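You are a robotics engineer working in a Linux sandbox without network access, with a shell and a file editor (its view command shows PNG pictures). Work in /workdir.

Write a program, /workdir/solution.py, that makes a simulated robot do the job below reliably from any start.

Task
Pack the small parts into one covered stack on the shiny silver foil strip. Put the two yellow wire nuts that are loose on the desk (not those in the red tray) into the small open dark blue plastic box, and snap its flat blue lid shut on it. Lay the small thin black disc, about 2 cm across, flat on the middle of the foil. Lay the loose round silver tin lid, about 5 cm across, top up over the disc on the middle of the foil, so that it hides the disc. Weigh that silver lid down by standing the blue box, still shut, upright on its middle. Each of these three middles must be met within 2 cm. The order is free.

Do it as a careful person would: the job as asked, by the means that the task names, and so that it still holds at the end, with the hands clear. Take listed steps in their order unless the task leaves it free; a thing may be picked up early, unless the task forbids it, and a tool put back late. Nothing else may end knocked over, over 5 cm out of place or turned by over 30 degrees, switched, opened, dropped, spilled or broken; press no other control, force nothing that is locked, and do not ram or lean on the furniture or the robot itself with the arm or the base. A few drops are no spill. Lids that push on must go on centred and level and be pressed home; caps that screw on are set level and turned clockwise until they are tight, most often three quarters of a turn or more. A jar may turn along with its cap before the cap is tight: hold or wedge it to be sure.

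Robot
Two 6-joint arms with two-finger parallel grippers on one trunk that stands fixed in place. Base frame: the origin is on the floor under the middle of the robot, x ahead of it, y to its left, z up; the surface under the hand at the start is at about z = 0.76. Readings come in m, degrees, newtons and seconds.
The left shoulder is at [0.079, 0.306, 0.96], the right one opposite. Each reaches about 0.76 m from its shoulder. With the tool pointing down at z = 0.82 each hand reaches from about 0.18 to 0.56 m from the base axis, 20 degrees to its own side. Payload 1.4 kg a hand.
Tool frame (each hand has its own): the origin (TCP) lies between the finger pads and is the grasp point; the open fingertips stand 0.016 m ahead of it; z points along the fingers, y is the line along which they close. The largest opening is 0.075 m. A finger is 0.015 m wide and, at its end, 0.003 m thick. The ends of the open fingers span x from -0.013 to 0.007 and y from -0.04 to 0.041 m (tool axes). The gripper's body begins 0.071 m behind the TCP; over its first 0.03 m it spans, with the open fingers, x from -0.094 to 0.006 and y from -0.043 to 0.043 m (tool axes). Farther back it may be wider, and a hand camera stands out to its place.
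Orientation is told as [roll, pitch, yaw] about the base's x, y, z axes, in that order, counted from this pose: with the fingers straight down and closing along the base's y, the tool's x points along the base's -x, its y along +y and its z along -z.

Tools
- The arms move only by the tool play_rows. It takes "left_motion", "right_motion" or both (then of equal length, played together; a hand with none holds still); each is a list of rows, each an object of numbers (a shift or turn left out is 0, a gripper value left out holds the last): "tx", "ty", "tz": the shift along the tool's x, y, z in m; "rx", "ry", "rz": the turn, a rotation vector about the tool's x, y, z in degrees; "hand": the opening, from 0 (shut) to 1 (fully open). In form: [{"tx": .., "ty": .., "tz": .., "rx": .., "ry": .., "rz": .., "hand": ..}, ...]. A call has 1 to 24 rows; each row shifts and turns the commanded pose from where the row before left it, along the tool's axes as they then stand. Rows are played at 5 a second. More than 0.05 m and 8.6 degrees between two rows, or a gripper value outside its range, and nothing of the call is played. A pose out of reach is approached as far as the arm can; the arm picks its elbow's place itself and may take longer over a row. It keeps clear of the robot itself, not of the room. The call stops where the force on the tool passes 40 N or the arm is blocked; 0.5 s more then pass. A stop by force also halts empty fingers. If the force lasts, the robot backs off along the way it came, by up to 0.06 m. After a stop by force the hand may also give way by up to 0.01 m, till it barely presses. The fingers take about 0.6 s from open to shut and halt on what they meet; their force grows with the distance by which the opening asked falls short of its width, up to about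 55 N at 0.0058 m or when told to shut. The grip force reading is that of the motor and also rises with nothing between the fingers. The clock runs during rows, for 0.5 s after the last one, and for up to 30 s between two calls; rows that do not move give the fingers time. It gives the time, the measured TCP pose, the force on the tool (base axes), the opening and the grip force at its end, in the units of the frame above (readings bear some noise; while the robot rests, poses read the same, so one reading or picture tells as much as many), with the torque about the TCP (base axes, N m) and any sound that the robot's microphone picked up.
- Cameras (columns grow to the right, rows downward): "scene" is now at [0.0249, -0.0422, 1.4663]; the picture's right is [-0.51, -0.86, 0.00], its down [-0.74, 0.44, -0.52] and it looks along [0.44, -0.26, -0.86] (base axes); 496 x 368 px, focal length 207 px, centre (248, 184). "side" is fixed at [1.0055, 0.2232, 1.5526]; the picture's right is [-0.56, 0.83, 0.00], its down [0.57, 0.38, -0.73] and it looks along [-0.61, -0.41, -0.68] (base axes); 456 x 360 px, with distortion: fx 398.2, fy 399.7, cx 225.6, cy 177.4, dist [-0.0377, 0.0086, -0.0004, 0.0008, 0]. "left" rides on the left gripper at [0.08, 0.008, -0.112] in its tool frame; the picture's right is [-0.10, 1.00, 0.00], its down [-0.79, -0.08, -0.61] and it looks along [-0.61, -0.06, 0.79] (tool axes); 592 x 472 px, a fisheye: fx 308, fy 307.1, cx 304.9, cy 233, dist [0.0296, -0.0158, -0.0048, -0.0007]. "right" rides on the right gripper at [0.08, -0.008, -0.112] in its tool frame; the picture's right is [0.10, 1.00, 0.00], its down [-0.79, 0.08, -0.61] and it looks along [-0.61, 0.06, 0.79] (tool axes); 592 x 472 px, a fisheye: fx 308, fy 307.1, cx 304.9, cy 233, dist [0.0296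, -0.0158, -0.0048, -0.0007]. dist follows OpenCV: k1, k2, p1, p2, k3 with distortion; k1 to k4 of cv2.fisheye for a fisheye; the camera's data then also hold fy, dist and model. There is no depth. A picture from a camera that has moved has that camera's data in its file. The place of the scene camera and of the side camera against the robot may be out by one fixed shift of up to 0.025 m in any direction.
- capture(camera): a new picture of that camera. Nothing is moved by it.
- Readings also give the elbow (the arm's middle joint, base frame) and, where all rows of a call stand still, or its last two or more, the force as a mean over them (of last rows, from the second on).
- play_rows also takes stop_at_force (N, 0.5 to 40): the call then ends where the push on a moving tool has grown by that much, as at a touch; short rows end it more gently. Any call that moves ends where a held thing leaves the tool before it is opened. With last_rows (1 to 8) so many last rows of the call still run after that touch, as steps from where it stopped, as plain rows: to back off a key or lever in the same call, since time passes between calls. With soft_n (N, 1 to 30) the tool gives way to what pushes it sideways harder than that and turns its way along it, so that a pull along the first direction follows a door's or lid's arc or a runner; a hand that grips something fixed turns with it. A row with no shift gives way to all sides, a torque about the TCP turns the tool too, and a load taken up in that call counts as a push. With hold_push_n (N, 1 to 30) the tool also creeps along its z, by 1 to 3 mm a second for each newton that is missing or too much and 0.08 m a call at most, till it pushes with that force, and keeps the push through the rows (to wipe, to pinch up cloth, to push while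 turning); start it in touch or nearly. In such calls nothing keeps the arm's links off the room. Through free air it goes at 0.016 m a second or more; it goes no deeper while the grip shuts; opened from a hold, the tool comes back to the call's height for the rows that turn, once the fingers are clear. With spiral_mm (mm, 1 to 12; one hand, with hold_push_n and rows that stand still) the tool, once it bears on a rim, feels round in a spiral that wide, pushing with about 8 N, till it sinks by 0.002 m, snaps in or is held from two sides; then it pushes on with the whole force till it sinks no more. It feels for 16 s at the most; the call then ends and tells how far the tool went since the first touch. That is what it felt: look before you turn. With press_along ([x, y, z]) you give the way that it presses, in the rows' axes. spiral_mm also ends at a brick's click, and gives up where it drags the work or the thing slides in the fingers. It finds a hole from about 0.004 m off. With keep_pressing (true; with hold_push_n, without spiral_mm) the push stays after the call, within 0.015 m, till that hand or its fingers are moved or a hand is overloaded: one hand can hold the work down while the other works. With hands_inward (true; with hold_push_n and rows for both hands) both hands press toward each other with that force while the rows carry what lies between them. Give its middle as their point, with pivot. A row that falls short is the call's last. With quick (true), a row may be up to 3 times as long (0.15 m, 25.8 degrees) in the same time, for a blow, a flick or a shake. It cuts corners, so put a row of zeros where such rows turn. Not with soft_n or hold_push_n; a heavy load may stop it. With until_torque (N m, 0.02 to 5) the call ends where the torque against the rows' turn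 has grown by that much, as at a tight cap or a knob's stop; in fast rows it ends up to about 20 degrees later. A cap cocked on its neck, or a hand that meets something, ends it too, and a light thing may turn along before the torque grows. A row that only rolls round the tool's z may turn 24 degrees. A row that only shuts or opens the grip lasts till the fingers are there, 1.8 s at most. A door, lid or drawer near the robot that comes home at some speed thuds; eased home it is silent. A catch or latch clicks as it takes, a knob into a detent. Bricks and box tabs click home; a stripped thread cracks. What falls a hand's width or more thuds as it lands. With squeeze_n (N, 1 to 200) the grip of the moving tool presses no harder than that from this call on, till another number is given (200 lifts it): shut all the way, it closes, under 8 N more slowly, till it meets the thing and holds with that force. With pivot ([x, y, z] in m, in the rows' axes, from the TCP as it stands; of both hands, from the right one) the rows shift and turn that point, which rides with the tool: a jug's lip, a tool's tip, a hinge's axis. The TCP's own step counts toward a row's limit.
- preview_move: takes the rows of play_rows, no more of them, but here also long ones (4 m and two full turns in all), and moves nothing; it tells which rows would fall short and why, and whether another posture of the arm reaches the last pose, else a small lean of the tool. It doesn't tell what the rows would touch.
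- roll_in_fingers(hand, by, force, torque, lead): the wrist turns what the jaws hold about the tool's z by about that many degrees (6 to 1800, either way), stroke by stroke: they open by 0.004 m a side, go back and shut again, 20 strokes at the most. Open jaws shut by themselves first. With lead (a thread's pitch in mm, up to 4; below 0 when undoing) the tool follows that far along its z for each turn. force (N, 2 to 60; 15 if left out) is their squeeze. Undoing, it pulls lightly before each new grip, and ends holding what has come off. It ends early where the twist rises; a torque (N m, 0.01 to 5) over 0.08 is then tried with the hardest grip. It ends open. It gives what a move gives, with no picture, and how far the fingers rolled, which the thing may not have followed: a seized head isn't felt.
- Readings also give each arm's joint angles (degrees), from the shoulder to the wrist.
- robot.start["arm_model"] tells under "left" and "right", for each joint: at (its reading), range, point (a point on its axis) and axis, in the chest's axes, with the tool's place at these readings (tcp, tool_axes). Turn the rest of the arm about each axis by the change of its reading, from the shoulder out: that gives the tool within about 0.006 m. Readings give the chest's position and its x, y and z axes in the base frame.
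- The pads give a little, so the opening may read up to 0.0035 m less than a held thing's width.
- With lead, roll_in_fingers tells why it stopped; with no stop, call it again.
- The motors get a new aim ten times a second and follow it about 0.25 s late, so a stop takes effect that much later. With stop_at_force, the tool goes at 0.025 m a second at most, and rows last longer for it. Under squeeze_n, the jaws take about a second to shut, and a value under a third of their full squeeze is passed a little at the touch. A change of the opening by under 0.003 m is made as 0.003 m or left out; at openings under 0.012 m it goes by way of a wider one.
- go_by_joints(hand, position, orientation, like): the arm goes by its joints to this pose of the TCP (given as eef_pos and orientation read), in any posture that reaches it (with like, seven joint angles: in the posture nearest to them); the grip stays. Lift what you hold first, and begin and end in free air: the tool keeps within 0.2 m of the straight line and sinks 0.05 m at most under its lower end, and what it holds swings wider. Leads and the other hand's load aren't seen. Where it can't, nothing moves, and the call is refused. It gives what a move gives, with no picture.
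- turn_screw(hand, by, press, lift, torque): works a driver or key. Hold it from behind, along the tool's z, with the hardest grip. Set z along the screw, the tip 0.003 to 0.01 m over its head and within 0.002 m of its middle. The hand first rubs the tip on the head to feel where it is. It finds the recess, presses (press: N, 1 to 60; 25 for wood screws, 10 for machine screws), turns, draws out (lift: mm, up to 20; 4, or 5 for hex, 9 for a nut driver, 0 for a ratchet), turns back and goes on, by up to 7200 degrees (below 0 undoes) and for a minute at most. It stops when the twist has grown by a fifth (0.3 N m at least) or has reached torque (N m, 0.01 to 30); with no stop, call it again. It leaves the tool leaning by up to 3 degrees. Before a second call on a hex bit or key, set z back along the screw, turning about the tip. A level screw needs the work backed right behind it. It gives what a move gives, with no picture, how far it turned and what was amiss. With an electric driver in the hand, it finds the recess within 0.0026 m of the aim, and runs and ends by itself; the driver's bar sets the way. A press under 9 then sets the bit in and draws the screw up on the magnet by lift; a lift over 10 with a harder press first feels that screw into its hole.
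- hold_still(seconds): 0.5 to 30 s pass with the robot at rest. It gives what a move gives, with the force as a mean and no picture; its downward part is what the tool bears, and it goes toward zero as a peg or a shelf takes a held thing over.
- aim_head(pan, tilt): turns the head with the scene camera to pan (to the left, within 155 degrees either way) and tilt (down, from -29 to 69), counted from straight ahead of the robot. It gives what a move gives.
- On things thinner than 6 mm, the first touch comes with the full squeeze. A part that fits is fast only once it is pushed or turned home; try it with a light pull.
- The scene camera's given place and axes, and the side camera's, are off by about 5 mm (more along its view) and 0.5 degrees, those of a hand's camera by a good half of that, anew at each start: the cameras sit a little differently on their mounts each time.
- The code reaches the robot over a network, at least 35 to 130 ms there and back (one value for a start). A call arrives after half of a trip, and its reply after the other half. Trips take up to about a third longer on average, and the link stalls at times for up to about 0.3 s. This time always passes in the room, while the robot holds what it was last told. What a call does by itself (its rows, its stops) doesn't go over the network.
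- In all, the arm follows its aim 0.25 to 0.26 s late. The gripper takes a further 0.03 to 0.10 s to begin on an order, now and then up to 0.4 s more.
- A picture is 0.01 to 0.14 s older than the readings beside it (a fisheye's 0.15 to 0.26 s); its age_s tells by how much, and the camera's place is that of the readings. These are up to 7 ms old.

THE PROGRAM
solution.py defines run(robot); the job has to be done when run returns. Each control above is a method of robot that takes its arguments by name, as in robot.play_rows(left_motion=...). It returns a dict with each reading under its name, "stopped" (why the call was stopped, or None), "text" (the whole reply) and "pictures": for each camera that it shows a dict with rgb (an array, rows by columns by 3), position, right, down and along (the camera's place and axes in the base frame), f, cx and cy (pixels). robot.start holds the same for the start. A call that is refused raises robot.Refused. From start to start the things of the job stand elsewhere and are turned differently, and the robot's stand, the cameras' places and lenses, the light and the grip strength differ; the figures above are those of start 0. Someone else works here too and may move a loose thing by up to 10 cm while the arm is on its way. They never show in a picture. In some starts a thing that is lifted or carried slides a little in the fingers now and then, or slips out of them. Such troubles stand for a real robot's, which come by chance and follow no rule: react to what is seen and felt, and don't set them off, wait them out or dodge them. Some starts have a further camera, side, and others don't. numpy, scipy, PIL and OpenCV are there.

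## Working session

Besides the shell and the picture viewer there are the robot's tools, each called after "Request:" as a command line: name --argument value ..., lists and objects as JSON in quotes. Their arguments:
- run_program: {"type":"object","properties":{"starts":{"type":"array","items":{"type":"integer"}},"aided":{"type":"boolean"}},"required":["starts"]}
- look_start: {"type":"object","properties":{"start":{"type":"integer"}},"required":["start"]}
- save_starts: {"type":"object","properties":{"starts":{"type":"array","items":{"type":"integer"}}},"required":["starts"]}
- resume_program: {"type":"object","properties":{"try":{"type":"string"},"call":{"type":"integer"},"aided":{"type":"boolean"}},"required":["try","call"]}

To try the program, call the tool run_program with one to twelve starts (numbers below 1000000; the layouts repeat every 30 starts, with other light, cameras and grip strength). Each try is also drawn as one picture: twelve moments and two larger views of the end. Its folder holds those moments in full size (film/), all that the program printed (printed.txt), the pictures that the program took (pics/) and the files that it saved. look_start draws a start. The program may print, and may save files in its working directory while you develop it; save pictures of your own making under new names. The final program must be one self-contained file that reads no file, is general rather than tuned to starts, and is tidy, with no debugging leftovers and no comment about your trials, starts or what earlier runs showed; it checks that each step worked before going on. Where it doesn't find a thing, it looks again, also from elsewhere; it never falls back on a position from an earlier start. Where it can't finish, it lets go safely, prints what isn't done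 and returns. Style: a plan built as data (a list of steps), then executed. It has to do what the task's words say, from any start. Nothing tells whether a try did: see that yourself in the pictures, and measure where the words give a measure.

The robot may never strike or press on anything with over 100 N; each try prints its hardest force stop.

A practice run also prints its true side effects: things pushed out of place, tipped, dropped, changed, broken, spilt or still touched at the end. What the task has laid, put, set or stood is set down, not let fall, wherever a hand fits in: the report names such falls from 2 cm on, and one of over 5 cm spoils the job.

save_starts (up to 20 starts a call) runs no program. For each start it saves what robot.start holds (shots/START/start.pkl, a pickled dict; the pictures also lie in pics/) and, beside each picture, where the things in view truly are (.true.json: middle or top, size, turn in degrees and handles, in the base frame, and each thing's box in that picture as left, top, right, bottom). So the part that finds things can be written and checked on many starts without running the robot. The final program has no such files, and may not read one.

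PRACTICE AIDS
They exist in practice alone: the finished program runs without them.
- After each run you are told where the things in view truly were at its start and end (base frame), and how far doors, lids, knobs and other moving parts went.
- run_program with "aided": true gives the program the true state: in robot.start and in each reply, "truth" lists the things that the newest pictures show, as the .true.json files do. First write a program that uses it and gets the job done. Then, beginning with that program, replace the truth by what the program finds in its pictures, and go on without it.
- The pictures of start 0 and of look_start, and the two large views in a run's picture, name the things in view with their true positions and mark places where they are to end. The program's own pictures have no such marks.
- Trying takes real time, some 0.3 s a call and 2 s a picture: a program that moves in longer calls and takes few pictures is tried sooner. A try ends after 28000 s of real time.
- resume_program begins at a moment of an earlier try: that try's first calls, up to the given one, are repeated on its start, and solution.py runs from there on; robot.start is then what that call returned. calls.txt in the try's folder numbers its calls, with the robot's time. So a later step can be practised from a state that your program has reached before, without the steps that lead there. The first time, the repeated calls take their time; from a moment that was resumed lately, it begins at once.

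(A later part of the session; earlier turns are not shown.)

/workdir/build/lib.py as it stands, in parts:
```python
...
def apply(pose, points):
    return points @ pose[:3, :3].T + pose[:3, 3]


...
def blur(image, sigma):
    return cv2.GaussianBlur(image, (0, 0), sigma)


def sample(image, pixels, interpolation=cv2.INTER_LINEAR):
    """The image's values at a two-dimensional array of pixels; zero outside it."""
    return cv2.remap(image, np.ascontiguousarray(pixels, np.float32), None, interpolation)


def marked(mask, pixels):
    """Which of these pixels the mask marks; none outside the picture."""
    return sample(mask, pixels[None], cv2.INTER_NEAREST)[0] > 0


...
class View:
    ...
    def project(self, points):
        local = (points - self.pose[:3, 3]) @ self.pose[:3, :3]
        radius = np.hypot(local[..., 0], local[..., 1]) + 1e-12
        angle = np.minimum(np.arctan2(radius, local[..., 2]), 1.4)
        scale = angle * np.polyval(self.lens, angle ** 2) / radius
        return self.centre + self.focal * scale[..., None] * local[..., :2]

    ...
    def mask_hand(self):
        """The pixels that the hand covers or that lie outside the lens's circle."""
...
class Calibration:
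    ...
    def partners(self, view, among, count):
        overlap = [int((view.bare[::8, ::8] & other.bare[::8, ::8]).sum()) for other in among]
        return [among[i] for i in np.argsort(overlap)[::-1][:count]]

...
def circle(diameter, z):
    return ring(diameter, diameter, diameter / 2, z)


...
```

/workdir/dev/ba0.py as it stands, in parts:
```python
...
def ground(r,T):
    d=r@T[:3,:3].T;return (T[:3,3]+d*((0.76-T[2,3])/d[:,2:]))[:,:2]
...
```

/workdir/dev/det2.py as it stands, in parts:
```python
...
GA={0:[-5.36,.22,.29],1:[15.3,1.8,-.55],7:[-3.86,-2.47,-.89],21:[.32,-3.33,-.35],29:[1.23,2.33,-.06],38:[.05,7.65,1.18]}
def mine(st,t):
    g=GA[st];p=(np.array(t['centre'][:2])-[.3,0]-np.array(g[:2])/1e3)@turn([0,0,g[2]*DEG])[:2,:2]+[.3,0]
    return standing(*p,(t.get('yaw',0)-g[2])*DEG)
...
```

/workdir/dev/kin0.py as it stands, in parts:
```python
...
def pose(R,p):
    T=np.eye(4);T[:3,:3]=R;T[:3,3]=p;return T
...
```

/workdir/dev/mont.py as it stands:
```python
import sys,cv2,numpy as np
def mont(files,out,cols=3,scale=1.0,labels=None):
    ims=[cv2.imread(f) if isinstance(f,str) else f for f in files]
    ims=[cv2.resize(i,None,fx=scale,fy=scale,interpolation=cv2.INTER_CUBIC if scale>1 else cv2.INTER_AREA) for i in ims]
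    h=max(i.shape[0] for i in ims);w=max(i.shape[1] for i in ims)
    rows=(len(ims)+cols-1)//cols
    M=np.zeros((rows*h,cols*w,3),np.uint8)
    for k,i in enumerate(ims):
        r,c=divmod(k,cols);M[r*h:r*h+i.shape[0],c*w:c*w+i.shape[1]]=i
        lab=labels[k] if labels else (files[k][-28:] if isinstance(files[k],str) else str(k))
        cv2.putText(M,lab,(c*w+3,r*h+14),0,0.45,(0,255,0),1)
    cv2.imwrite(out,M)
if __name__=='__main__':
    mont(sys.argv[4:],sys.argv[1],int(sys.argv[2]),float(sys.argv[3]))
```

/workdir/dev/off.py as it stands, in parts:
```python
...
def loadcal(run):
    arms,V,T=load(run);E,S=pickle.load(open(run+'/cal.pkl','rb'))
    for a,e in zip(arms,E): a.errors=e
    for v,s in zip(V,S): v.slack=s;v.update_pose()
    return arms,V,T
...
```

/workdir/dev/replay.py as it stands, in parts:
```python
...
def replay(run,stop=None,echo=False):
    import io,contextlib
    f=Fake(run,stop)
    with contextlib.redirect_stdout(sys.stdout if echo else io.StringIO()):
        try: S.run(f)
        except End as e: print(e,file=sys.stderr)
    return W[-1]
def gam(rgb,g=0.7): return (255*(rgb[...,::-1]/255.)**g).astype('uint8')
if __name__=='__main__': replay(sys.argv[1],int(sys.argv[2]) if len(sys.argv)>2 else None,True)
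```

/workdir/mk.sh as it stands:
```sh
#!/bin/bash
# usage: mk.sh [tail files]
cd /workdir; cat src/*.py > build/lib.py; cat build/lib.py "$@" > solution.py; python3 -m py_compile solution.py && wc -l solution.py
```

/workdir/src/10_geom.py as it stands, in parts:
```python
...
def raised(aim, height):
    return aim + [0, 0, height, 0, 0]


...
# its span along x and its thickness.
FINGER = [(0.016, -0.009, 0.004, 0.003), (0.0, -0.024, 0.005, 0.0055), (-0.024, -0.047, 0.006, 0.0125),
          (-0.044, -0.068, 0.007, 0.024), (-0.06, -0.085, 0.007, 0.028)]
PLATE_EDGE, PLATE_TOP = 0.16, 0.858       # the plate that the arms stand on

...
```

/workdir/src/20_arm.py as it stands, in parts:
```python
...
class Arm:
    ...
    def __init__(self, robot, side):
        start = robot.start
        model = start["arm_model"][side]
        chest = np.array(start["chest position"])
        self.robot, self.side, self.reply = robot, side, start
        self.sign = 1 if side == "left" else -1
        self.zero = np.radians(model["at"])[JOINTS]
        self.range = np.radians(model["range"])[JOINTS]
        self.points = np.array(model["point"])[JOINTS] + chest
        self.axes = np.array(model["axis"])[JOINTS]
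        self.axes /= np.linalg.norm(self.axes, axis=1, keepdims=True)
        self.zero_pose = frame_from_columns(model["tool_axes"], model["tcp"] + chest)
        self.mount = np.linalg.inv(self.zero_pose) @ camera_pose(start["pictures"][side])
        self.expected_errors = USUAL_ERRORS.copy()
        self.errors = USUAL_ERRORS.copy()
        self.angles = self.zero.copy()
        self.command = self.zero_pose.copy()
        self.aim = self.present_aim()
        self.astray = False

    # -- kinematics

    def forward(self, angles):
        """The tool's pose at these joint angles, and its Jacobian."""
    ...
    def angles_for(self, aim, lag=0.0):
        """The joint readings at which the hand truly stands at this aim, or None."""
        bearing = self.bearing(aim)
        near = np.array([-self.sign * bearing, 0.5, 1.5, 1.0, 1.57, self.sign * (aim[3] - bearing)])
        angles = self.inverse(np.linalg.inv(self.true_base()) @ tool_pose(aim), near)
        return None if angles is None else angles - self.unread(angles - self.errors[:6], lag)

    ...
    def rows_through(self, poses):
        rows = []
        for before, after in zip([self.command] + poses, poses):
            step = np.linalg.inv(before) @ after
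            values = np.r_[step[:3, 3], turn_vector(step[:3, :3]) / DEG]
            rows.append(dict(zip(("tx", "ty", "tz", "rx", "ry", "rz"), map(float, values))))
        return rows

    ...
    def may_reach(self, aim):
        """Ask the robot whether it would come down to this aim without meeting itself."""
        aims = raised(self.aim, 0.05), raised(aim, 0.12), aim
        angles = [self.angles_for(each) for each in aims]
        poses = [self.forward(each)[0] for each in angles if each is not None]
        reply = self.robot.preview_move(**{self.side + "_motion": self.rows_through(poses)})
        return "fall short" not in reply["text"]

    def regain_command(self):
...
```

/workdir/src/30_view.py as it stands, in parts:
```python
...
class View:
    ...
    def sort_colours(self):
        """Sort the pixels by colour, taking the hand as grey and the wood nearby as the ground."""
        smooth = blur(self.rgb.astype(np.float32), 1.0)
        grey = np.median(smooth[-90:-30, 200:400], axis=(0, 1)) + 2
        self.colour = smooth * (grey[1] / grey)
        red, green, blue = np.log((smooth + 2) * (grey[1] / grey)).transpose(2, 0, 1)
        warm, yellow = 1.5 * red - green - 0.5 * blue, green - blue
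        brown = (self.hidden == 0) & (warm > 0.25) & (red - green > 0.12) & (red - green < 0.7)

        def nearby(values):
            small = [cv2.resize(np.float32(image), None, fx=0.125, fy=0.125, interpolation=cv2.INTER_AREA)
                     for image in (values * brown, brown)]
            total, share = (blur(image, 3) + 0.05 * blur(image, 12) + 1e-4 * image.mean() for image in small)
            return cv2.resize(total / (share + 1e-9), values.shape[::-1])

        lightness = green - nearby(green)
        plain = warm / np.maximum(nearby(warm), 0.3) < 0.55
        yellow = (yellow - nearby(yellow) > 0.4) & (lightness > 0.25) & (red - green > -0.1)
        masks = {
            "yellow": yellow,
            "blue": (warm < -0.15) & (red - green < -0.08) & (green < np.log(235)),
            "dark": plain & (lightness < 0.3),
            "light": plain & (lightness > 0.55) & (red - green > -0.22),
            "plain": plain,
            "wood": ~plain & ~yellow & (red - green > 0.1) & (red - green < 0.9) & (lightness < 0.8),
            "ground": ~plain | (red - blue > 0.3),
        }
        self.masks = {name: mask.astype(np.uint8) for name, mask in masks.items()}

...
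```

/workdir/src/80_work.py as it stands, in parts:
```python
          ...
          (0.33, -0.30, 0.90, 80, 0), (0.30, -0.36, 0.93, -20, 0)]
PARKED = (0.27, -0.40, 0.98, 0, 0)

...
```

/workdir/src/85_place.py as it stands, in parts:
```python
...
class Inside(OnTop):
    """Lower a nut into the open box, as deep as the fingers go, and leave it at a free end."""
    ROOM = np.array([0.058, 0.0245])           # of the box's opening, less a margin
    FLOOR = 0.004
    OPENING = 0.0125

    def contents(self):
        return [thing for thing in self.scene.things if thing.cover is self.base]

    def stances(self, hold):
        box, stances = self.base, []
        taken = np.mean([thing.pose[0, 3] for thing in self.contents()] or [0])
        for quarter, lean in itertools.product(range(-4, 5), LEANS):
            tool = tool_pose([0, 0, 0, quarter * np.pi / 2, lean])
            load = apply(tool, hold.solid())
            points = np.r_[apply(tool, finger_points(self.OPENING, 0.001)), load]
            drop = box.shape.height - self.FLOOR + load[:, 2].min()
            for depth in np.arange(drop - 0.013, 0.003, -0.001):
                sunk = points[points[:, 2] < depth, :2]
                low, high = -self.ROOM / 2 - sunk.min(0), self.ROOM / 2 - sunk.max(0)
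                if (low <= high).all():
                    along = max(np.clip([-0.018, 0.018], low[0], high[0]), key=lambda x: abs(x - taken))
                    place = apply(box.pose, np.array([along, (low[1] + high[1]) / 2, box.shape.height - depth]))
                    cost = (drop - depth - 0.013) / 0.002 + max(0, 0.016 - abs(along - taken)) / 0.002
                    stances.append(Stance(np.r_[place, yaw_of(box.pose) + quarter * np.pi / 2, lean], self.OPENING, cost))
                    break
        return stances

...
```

```bash
cd /workdir; tail -n +46 runs/012_start2/notes.txt | grep -v -E "truth|mine" | head -30 | cut -c1-230; grep truth runs/012_start2/notes.txt | head -8 | cut -c1-130; ls runs/012_start2/pics | tail -3
```

```text
 114 lowered err [-0.1 0.6 -0.4] [-0.10 0.42] F [-0.6, 0.1, 2.0]
 115 grip 0.019 -> 0.0194
 118 grip 0.075 -> 0.0746
 121 look right [351 -17 870][23 0] slack [0.0 -0.0 -0.1] [-0.02 0.04 -0.02] lid:0.95 disc:0.95 first:0.99 second:0.99
 124 look right [327 -10 870][78 0] slack [-0.1 -0.1 -0.3] [-0.05 0.05 0.05] lid:0.98 first:0.93 second:0.95
 127 look right [340 -40 870][-32 0] slack [-0.1 -0.1 -0.0] [0.02 0.04 -0.03] lid:0.87 first:0.98 second:0.99 foil:0.86
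 127 search blue box 3 True ('[300 -94 760]', False)
 128 grip 0.031 -> 0.0326
 130 PLAN first wire nut Inside ('right', '[321 23 769][45 0]', 0.011, 0.0)
 133 look right [321 23 820][45 0] slack [0.4 -0.2 -0.2] [-0.01 -0.08 -0.03] lid:0.95 disc:0.91 first:0.94 second:0.98
 135 lowered err [-0.3 1.0 0.4] [0.03 0.21] F [0.0, -0.8, 1.0]
 136 grip 0 -> 0.0084
 136 release [299 -112 784][88 0] 0.8
 140 look right [301 -39 802][88 0] slack [0.0 0.3 -0.0] [-0.01 0.02 0.06] box:0.94 lid:0.89 foil:0.81
 140 release [299 -111 784][88 0] 0.8
 143 settled 1 [0.15 -0.42 -0.48] [0.11 -0.03]
 144 lowered err [-0.8 0.3 -1.0] [0.15 0.20] F [-0.4, -0.2, 1.2]
 145 grip 0.0125 -> 0.0121
 149 look right [302 -38 820][88 0] slack [0.3 -0.3 -0.0] [0.00 -0.04 -0.15] box:0.0? lid:0.93 foil:0.82
 149 RECOVER <run_path>.Setback: the blue box is not where it was
 151 grip 0.075 -> 0.013
 154 look right [328 -82 870][20 0] slack [0.1 0.2 -0.1] [-0.00 0.07 0.05] lid:0.98 lid:0.93 disc:0.9 second:0.97
 157 look right [305 -74 870][75 0] slack [-0.4 0.1 -0.2] [-0.04 0.11 0.07] lid:0.94 foil:0.82
 160 look right [316 -104 870][-35 0] slack [-0.1 0.1 0.2] [-0.01 0.06 0.00] lid:0.95 second:0.96 foil:0.77
 160 search blue box 3 False False
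 163 look right [384 -61 870][20 0] slack [0.2 -0.6 -0.2] [-0.07 0.00 -0.19] disc:0.89 second:0.98
 163 search blue box 4 False False
 166 look right [262 -107 870][20 0] slack [-0.3 0.1 0.4] [0.03 0.07 -0.07] lid:0.86 lid:0.91 disc:0.86 second:0.99 foil:0.89
 166 search blue box 5 False False
 167 grip 0.075 -> 0.0132
 105      truth wire nut[378 223 769]y170.0t0 pill box[305 -94 781]y-92.0t0 wire nut[308 90 769]y-122.0t0 lens cap[253 140 763]y-1
 112      truth wire nut[326 22 815]y-164.0t37 pill box[305 -94 781]y-92.0t0 wire nut[308 90 769]y-122.0t0 lens cap[253 140 763]y-
 121      truth wire nut[325 23 769]y156.0t0 pill box[305 -94 781]y-92.0t0 wire nut[308 90 769]y-122.0t0 lens cap[253 140 763]y-18
 124      truth wire nut[325 23 769]y156.0t0 pill box[305 -94 781]y-92.0t0 wire nut[308 90 769]y-122.0t0 lens cap[253 140 763]y-18
 127      truth wire nut[325 23 769]y156.0t0 pill box[305 -94 781]y-92.0t0 wire nut[308 90 769]y-122.0t0 lens cap[253 140 763]y-18
 133      truth wire nut[325 23 769]y156.0t0 pill box[305 -94 781]y-92.0t0 wire nut[308 90 769]y-122.0t0 lens cap[253 140 763]y-18
 140      truth wire nut[305 -38 804]y-161.0t1 pill box[305 -94 781]y-92.0t0 wire nut[308 90 769]y-122.0t0 lens cap[253 140 763]y-
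 149      truth wire nut[304 -36 808]y-161.0t1 pill box[305 -20 816]y-91.0t1 wire nut[308 90 769]y-122.0t0 lens cap[253 140 763]y-
457_left.png
460_left.json
460_left.png
```

View /workdir/runs/012_start2/film.png

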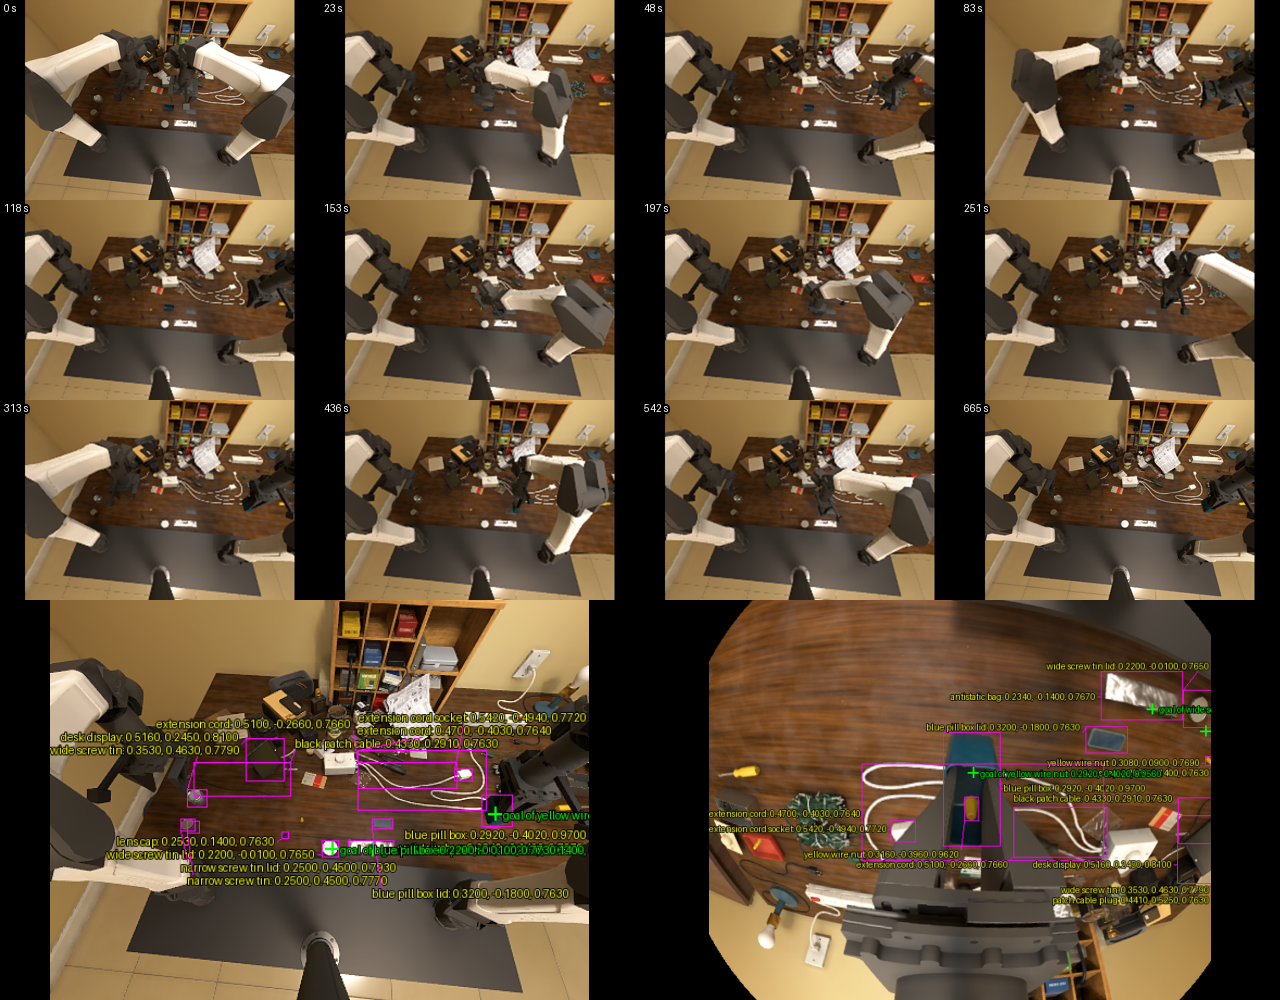

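```bash
cd /workdir; cat > dev/ed.py <<'E'
def sub(f,a,b):
    f='/workdir/src/'+f if '/' not in f else f
    s=open(f).read(); assert s.count(a)==1,(f,a,s.count(a)); open(f,'w').write(s.replace(a,b))
E
python3 - <<'E'
import sys;sys.path.insert(0,'dev')
from ed import sub
sub('10_geom.py','(0.0, -0.024, 0.005, 0.0055)','(0.0, -0.024, 0.005, 0.0068)')
sub('10_geom.py','0.16, 0.858 ','0.164, 0.858')
sub('85_place.py','[0.058, 0.0245]','[0.058, 0.025]')
sub('85_place.py','OPENING = 0.0125','OPENING = 0.0122')
sub('85_place.py','np.arange(drop - 0.013, 0.003','np.arange(drop - 0.014, 0.003')
sub('85_place.py','(drop - depth - 0.013)','(drop - depth - 0.014)')
sub('80_work.py','-0.40, 0.98,','-0.40, 0.96,')
sub('20_arm.py','''        aims = raised(self.aim, 0.05), raised(aim, 0.12), aim
        angles = [self.angles_for(each) for each in aims]
        poses = [self.forward(each)[0] for each in angles if each is not None]
        reply = self.robot.preview_move(**{self.side + "_motion": self.rows_through(poses)})
        return "fall short" not in reply["text"]
''','''        poses = [self.forward(self.angles_for(each))[0] for each in (raised(aim, 0.05), aim)]
        text = self.robot.preview_move(**{self.side + "_motion": self.rows_through(poses)})["text"]
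        return "short: row 2" not in text and "short: row 1, 2" not in text
''')
E
./mk.sh dev/tail.py
```

```text
1649 solution.py
```

Request:
run_program --starts '[2]' --aided true

```text
start 2: the program ran to its end; ended at 969 s after 585 calls; force stops 0; side effects: none; picture: runs/013_start2/film.png
truly, at the start (base frame, m): yellow wire nut middle [0.378, 0.223, 0.769], turned 170.0 degrees; blue pill box middle [0.328, -0.029, 0.781], turned -90.0 degrees; yellow wire nut middle [0.308, 0.09, 0.769], turned -122.0 degrees; lens cap middle [0.253, 0.14, 0.763], turned -18.0 degrees; antistatic bag middle [0.234, -0.14, 0.767], its own corners [[0.213, -0.066, 0.761], [0.217, -0.214, 0.76], [0.254, -0.212, 0.771], [0.25, -0.067, 0.774]], 100% lying open; wide screw tin lid middle [0.22, -0.01, 0.765], turned -90.0 degrees; blue pill box lid middle [0.32, -0.18, 0.763], turned -90.0 degrees; black patch cable middle [0.433, 0.291, 0.763]; loyalty card middle [0.474, 0.064, 0.76], turned -101.0 degrees; desk display middle [0.516, 0.245, 0.81], turned -34.0 degrees; plastic vial middle [0.513, 0.158, 0.764], turned -86.0 degrees; screw bag middle [0.495, -0.111, 0.765], its own corners [[0.448, -0.125, 0.765], [0.509, -0.158, 0.764], [0.54, -0.099, 0.765], [0.481, -0.067, 0.766]], 100% lying open; white dimmer knob middle [0.542, -0.024, 0.814], turned to -0.0 degrees (shut 0.0, open 300.0); white dimmer middle [0.542, -0.024, 0.793], turned -82.0 degrees; narrow screw tin lid middle [0.25, 0.45, 0.793], turned -90.0 degrees; white metal box middle [0.543, -0.032, 0.78], turned -82.0 degrees
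truly, at the end (base frame, m): yellow wire nut middle [0.326, -0.014, 0.773], turned 125.0 degrees; blue pill box middle [0.326, -0.029, 0.781], turned -90.0 degrees; yellow wire nut middle [0.308, 0.09, 0.769], turned -122.0 degrees; lens cap middle [0.253, 0.14, 0.763], turned -18.0 degrees; antistatic bag middle [0.234, -0.14, 0.767], its own corners [[0.213, -0.066, 0.761], [0.217, -0.214, 0.76], [0.254, -0.212, 0.771], [0.25, -0.067, 0.774]], 100% lying open; wide screw tin lid middle [0.22, -0.01, 0.765], turned -90.0 degrees; narrow screw tin lid middle [0.25, 0.45, 0.793], turned -90.0 degrees; narrow screw tin middle [0.25, 0.45, 0.777], turned -90.0 degrees; wide screw tin middle [0.353, 0.463, 0.779], turned -48.0 degrees; black patch cable middle [0.433, 0.291, 0.763]; extension cord middle [0.47, -0.403, 0.764]; patch cable plug middle [0.441, 0.525, 0.763], turned 165.0 degrees; blue pill box lid middle [0.32, -0.18, 0.763], turned -90.0 degrees; extension cord middle [0.51, -0.266, 0.766]; desk display middle [0.516, 0.245, 0.81], turned -34.0 degrees; extension cord socket middle [0.542, -0.494, 0.772], turned 20.0 degrees
truly, parts that move: white dimmer knob turns from 0 (shut) to 300 (open) degrees: -0 at the start, -0 to -0 on the way, -0 at the end; clamp strap slides from 2 (shut) to 0 (open) mm: 0.1 at the start, 0.1 to 0.1 on the way, 0.1 at the end; second plate screw turns from 1080 (shut) to 0 (open) degrees: 1080 at the start, 1080 to 1080 on the way, 1080 at the end; near clamp screw turns from 720 (shut) to 0 (open) degrees: 0 at the start, 0 to 0 on the way, 0 at the end; first plate screw turns from 1080 (shut) to 0 (open) degrees: 1080 at the start, 1080 to 1080 on the way, 1080 at the end
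yellow 7.499999999999999
Setback: the first wire nut is not in the box
Setback: the first wire nut is not where it was
Setback: the second wire nut was not found
Setback: the second wire nut was not found
Setback: the second wire nut was not found
Setback: the second wire nut was not found
not done first wire nut
```

```bash
cd /workdir; sed -n 9,34p runs/013_start2/notes.txt | grep -v -E "truth|mine" | cut -c1-200; ls runs/013_start2/pics/*.png | sed -n 26,32p; python3 - <<'E'
import sys,glob;sys.path.insert(0,'dev')
from mont import *
f=sorted(glob.glob('runs/013_start2/pics/*.png'));f=[x for x in f if '/000_' not in x][22:25]
mont([(255*(cv2.imread(x)/255.)**0.7).astype('uint8') for x in f],'view/a.png',3,1)
E
```

```text
  70 stock [('blue box', '[327 -29]'), ('blue lid', '[318 -180]'), ('tin lid', '[220 -9]'), ('black disc', '[254 140]'), ('first wire nut', '[379 222]'), ('second wire nut', '[308 90]'), ('foil', '[23
  71 grip 0.031 -> 0.0306
  73 PLAN first wire nut Inside ('left', '[379 222 769][-45 0]', 0.011, 0.2)
  76 look left [379 222 820][-45 0] slack [-0.3 0.0 0.0] [-0.01 0.03 0.04] disc:0.23? first:0.95 second:0.28?
  78 lowered err [0.1 0.0 -0.4] [-0.26 0.03] F [-0.5, 0.0, 2.1]
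  79 grip 0 -> 0.0081
  79 release [328 -11 787][-90 0] 0.7
  83 look left [327 -84 810][-90 0] slack [0.0 0.0 0.0] [0.00 0.00 0.00] box:0.97 lid:0.0? foil:0.89
  83 release [327 -12 787][-91 0] 0.7
  88 settled 3 [-0.25 0.42 0.25] [0.15 -0.09]
  89 lowered err [-0.5 -1.2 0.2] [-0.07 0.08] F [0.0, -0.3, 2.1]
  90 grip 0.0122 -> 0.0121
  94 look left [326 -85 820][-91 0] slack [0.0 0.0 0.0] [0.00 0.00 0.00] box:0.98 foil:0.89
  94 RECOVER <run_path>.Setback: the first wire nut is not in the box
  96 grip 0.075 -> 0.0748
  99 look left [246 -25 870][-31 0] slack [-0.2 0.1 -0.0] [0.03 -0.00 -0.01] box:0.93 foil:0.91
 102 look left [238 -1 870][24 0] slack [-0.1 -0.1 0.1] [-0.10 0.03 -0.06] box:0.94 lid:0.84 foil:0.93
runs/013_start2/pics/085_left.png
runs/013_start2/pics/093_left.png
runs/013_start2/pics/102_left.png
runs/013_start2/pics/115_left.png
runs/013_start2/pics/120_left.png
runs/013_start2/pics/124_left.png
runs/013_start2/pics/127_left.png
```

View /workdir/view/a.png

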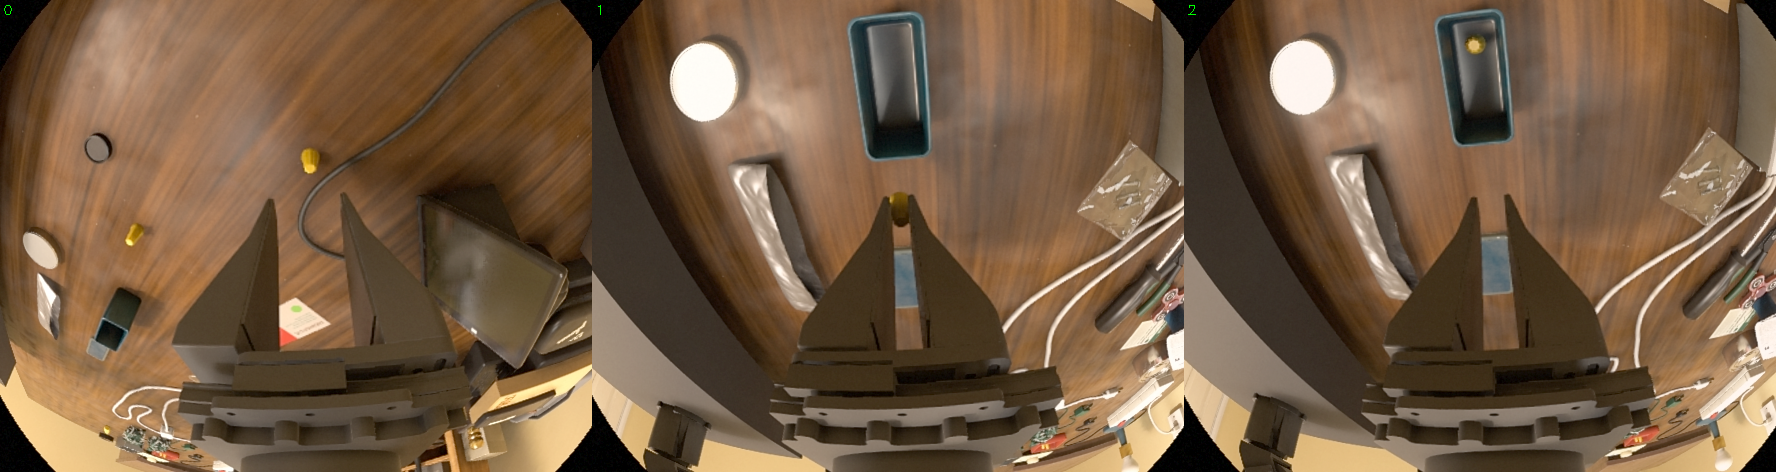

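```bash
cd /workdir; cat > dev/d1.py <<'E'
from replay import *
def maskpic(v):
    m=v.masks;im=np.zeros(v.rgb.shape,'uint8')
    for k,c in(('ground',(60,60,60)),('wood',(30,70,120)),('plain',(160,160,160)),('dark',(120,0,120)),('light',(255,255,255)),('blue',(255,80,0)),('yellow',(0,255,255))): im[m[k]>0]=c
    im[v.hidden>0]//=3;return im
if __name__=='__main__':
    w=replay(sys.argv[1],int(sys.argv[2]));c=w.calibration;V=c.later[-3:]
    for v in V:
        print([ (len(l.weights)) for l in c.links if l.views[0] is v],v.bare.sum(),[int((v.bare&o.bare).sum()) for o in c.partners(v,[o for o in c.views if o is not v],3)],np.median(v.colour[-90:-30,200:400],axis=(0,1)),np.median(v.rgb[-90:-30,200:400],axis=(0,1)))
    import cv2
    mont([maskpic(v) for v in V]+[np.ascontiguousarray(cv2.cvtColor(np.clip(128+v.grain[:450,200:800]*2000,0,255).astype('uint8')[::-1,::-1],8)) for v in V],'view/a.png',3,0.9)
E
python3 dev/d1.py runs/013_start2 95
```

```text
[14, 10, 5] 43130 [34267, 30954, 25916] [36.398  35.9207 34.6219] [48. 36. 21.]
[] 6528 [5507, 4587, 4652] [26.8279 26.2246 24.2151] [38. 26. 12.]
[] 7786 [5507, 5431, 4923] [25.9613 25.3596 23.3729] [37. 25. 11.]end of log
```

View /workdir/view/a.png

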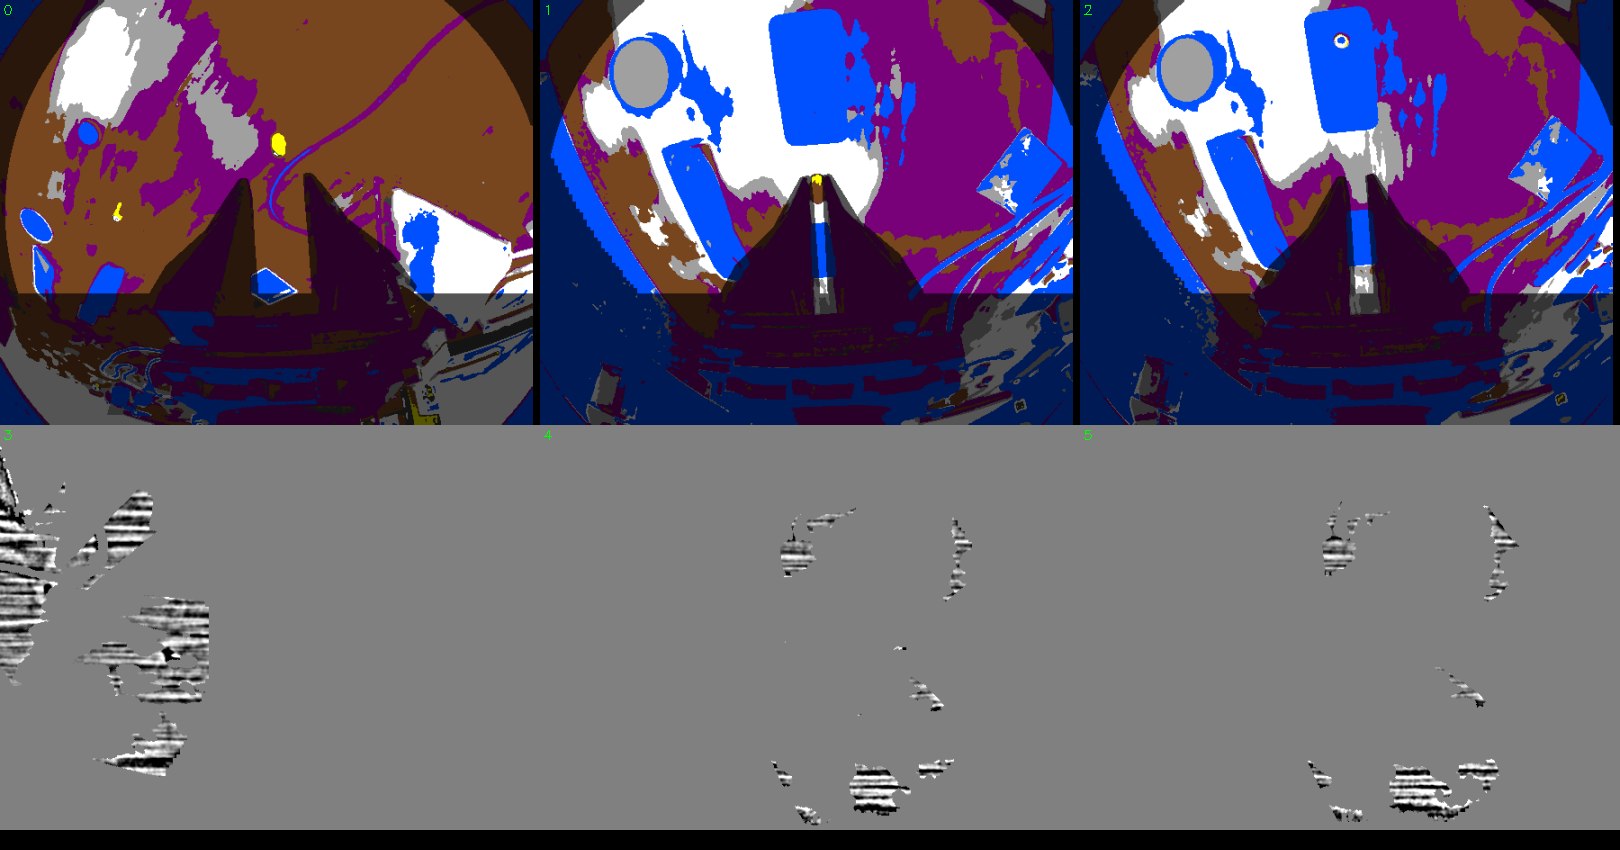

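```bash
cd /workdir; cat > dev/d2.py <<'E'
from off import *
from det2 import GA,mine
def lr(p): p=np.median(p,0)+2;return np.log([p[0]/p[1],p[1]/p[2]]).round(2).tolist()+[int(p[1])]
def row(v,tin):
    sm=blur(v.rgb.astype('float32'),1);out={}
    out['hand']=lr(sm[-90:-30,200:400].reshape(-1,3))
    for k,P in(('plate',np.mgrid[0.09:0.14:6j,-0.1:0.1:11j,0.858:0.858:1j].reshape(3,-1).T+[0,v.pose[1,3],0]),('tin',apply(tin,circle(0.03,0.01)))):
        u=v.project(P);ok=marked(1-v.mask_hand(),u)
        if ok.sum()>8: out[k]=lr(sample(sm,u[ok][None])[0])
    out['all']=lr(sm[v.hidden==0])
    return out
for st in GA:
    arms,V,T=loadcal(f'runs/010_start{st}');tin=[mine(st,t) for t in T if t['name']=='wide screw tin lid'][0]
    for a in arms:
        R=[row(v,tin) for v in V if v.arm is a]
        print(st,a.side[0],*[f"{k} {np.median(x,0)} ±{x.std(0)}" for k in('hand','plate','tin','all') for x in [np.array([r[k] for r in R if k in r])] if len(x)],'first',R[0]['hand'])
E
python3 dev/d2.py
```

```text
0 r hand [ 0.11  0.12 37.  ] ±[0.02 0.03 5.05] plate [ 0.09  0.05 43.5 ] ±[ 0.02  0.01 10.5 ] tin [  0.1    0.12 111.  ] ±[ 0.02  0.03 21.65] all [ 0.39  0.44 45.5 ] ±[0.04 0.07 3.87] first [0.09000000357627869, 0.07999999821186066, 44]
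0 l hand [ 0.12  0.13 34.5 ] ±[0.02 0.07 7.12] plate [ 0.11  0.1  39.5 ] ±[ 0.04  0.05 17.5 ] tin [  0.02   0.05 182.  ] ±[ 0.03  0.05 41.56] all [ 0.35  0.44 48.5 ] ±[ 0.07  0.08 10.71] first [0.10999999940395355, 0.14000000059604645, 33]
1 r hand [ 0.12  0.13 43.5 ] ±[0.01 0.02 5.6 ] plate [ 0.11  0.09 58.  ] ±[ 0.01  0.01 19.48] tin [  0.13   0.19 116.  ] ±[0.01 0.02 4.  ] all [ 0.41  0.5  49.  ] ±[0.01 0.03 3.09] first [0.12999999523162842, 0.14000000059604645, 49]
1 l hand [ 0.15  0.23 42.5 ] ±[0.04 0.1  7.34] plate [ 0.11  0.13 71.  ] ±[ 0.05  0.09 29.66] tin [  0.     0.05 243.5 ] ±[ 0.04  0.06 43.57] all [ 0.44  0.57 46.  ] ±[0.03 0.07 5.43] first [0.15000000596046448, 0.23000000417232513, 51]
7 r hand [ 0.17  0.21 32.5 ] ±[0.02 0.03 5.41] plate [ 0.19  0.16 37.  ] ±[ 0.02  0.01 14.  ] tin [ 0.15  0.21 95.  ] ±[ 0.04  0.06 38.58] all [ 0.45  0.53 40.  ] ±[0.04 0.09 4.15] first [0.1599999964237213, 0.18000000715255737, 46]
7 l hand [ 0.2  0.2 38.5] ±[0.03 0.09 8.22] plate [ 0.22  0.25 39.  ] ±[ 0.06  0.12 24.  ] tin [  0.07   0.1  139.  ] ±[ 0.04  0.07 31.87] all [ 0.42  0.52 46.5 ] ±[ 0.07  0.08 11.64] first [0.20999999344348907, 0.25, 27]
21 r hand [ 0.13  0.16 39.5 ] ±[0.02 0.03 4.51] plate [ 0.12  0.11 41.5 ] ±[ 0.01  0.01 16.5 ] tin [ 0.12  0.18 99.  ] ±[0.01 0.02 8.88] all [ 0.37  0.47 54.  ] ±[0.02 0.02 3.33] first [0.12999999523162842, 0.14000000059604645, 33]
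21 l hand [ 0.16  0.18 37.  ] ±[0.03 0.07 5.02] plate [ 0.11  0.11 60.  ] ±[ 0.02  0.02 23.75] tin [  0.08   0.09 205.  ] ±[ 0.05  0.06 57.1 ] all [ 0.41  0.49 47.5 ] ±[0.03 0.04 6.86] first [0.17000000178813934, 0.18000000715255737, 42]
29 r hand [ 0.12  0.16 42.  ] ±[0.01 0.02 5.16] plate [ 0.11  0.11 43.5 ] ±[0.01 0.02 9.5 ] tin [  0.11   0.16 123.5 ] ±[ 0.02  0.04 30.83] all [ 0.4   0.47 49.5 ] ±[0.03 0.07 3.95] first [0.10999999940395355, 0.12999999523162842, 51]
29 l hand [ 0.15  0.16 34.5 ] ±[0.03 0.09 7.56] plate [ 0.16  0.15 36.  ] ±[ 0.03  0.05 16.  ] tin [  0.02   0.06 174.  ] ±[ 0.02  0.05 41.35] all [ 0.39  0.5  46.5 ] ±[0.05 0.09 6.87] first [0.1599999964237213, 0.1599999964237213, 29]
38 r hand [ 0.12  0.18 32.5 ] ±[0.03 0.05 4.82] plate [ 0.09  0.11 39.  ] ±[0.02 0.   9.  ] tin [  0.1    0.16 114.  ] ±[ 0.02  0.04 27.54] all [ 0.39  0.46 42.  ] ±[0.05 0.09 4.92] first [0.07000000029802322, 0.10999999940395355, 44]
38 l hand [ 0.16  0.2  31.5 ] ±[0.03 0.08 5.91] plate [ 0.16  0.17 34.5 ] ±[ 0.03  0.06 15.5 ] tin [  0.02   0.07 174.  ] ±[ 0.03  0.06 40.2 ] all [ 0.41  0.53 40.  ] ±[0.05 0.08 7.07] first [0.1599999964237213, 0.20000000298023224, 29]
```

```bash
cd /workdir; python3 - <<'E'
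import sys;sys.path.insert(0,'dev')
from ed import sub
sub('30_view.py','''        """Sort the pixels by colour, taking the hand as grey and the wood nearby as the ground."""
        smooth = blur(self.rgb.astype(np.float32), 1.0)
        grey = np.median(smooth[-90:-30, 200:400], axis=(0, 1)) + 2
''','''        """Sort the pixels by colour, against the wood nearby. The hand serves as grey, taken from
        pictures in which little light off the desk tints it."""
        smooth = blur(self.rgb.astype(np.float32), 1.0)
        self.arm.greys.append(np.median(smooth[-90:-30, 200:400], axis=(0, 1)) + 2)
        grey = sorted(self.arm.greys, key=lambda grey: grey[0] / grey[2])[min(len(self.arm.greys) // 4, 3)]
''')
sub('20_arm.py','''        self.astray = False

''','''        self.astray = False            # a stop has left the commanded pose unknown
        self.greys = []                # the hand's colour in each of its camera's pictures

''')
E
./mk.sh dev/tail.py; python3 dev/d1.py runs/013_start2 95
```

```text
1652 solution.py
[31, 28, 22] 65025 [52583, 47743, 47156] [38.9583 35.9207 27.2044] [48. 36. 21.]
[13, 9, 14] 40263 [31170, 28190, 27348] [31.3047 26.2246 15.6542] [38. 26. 12.]diverged at 92: play_rows for hold_still
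```

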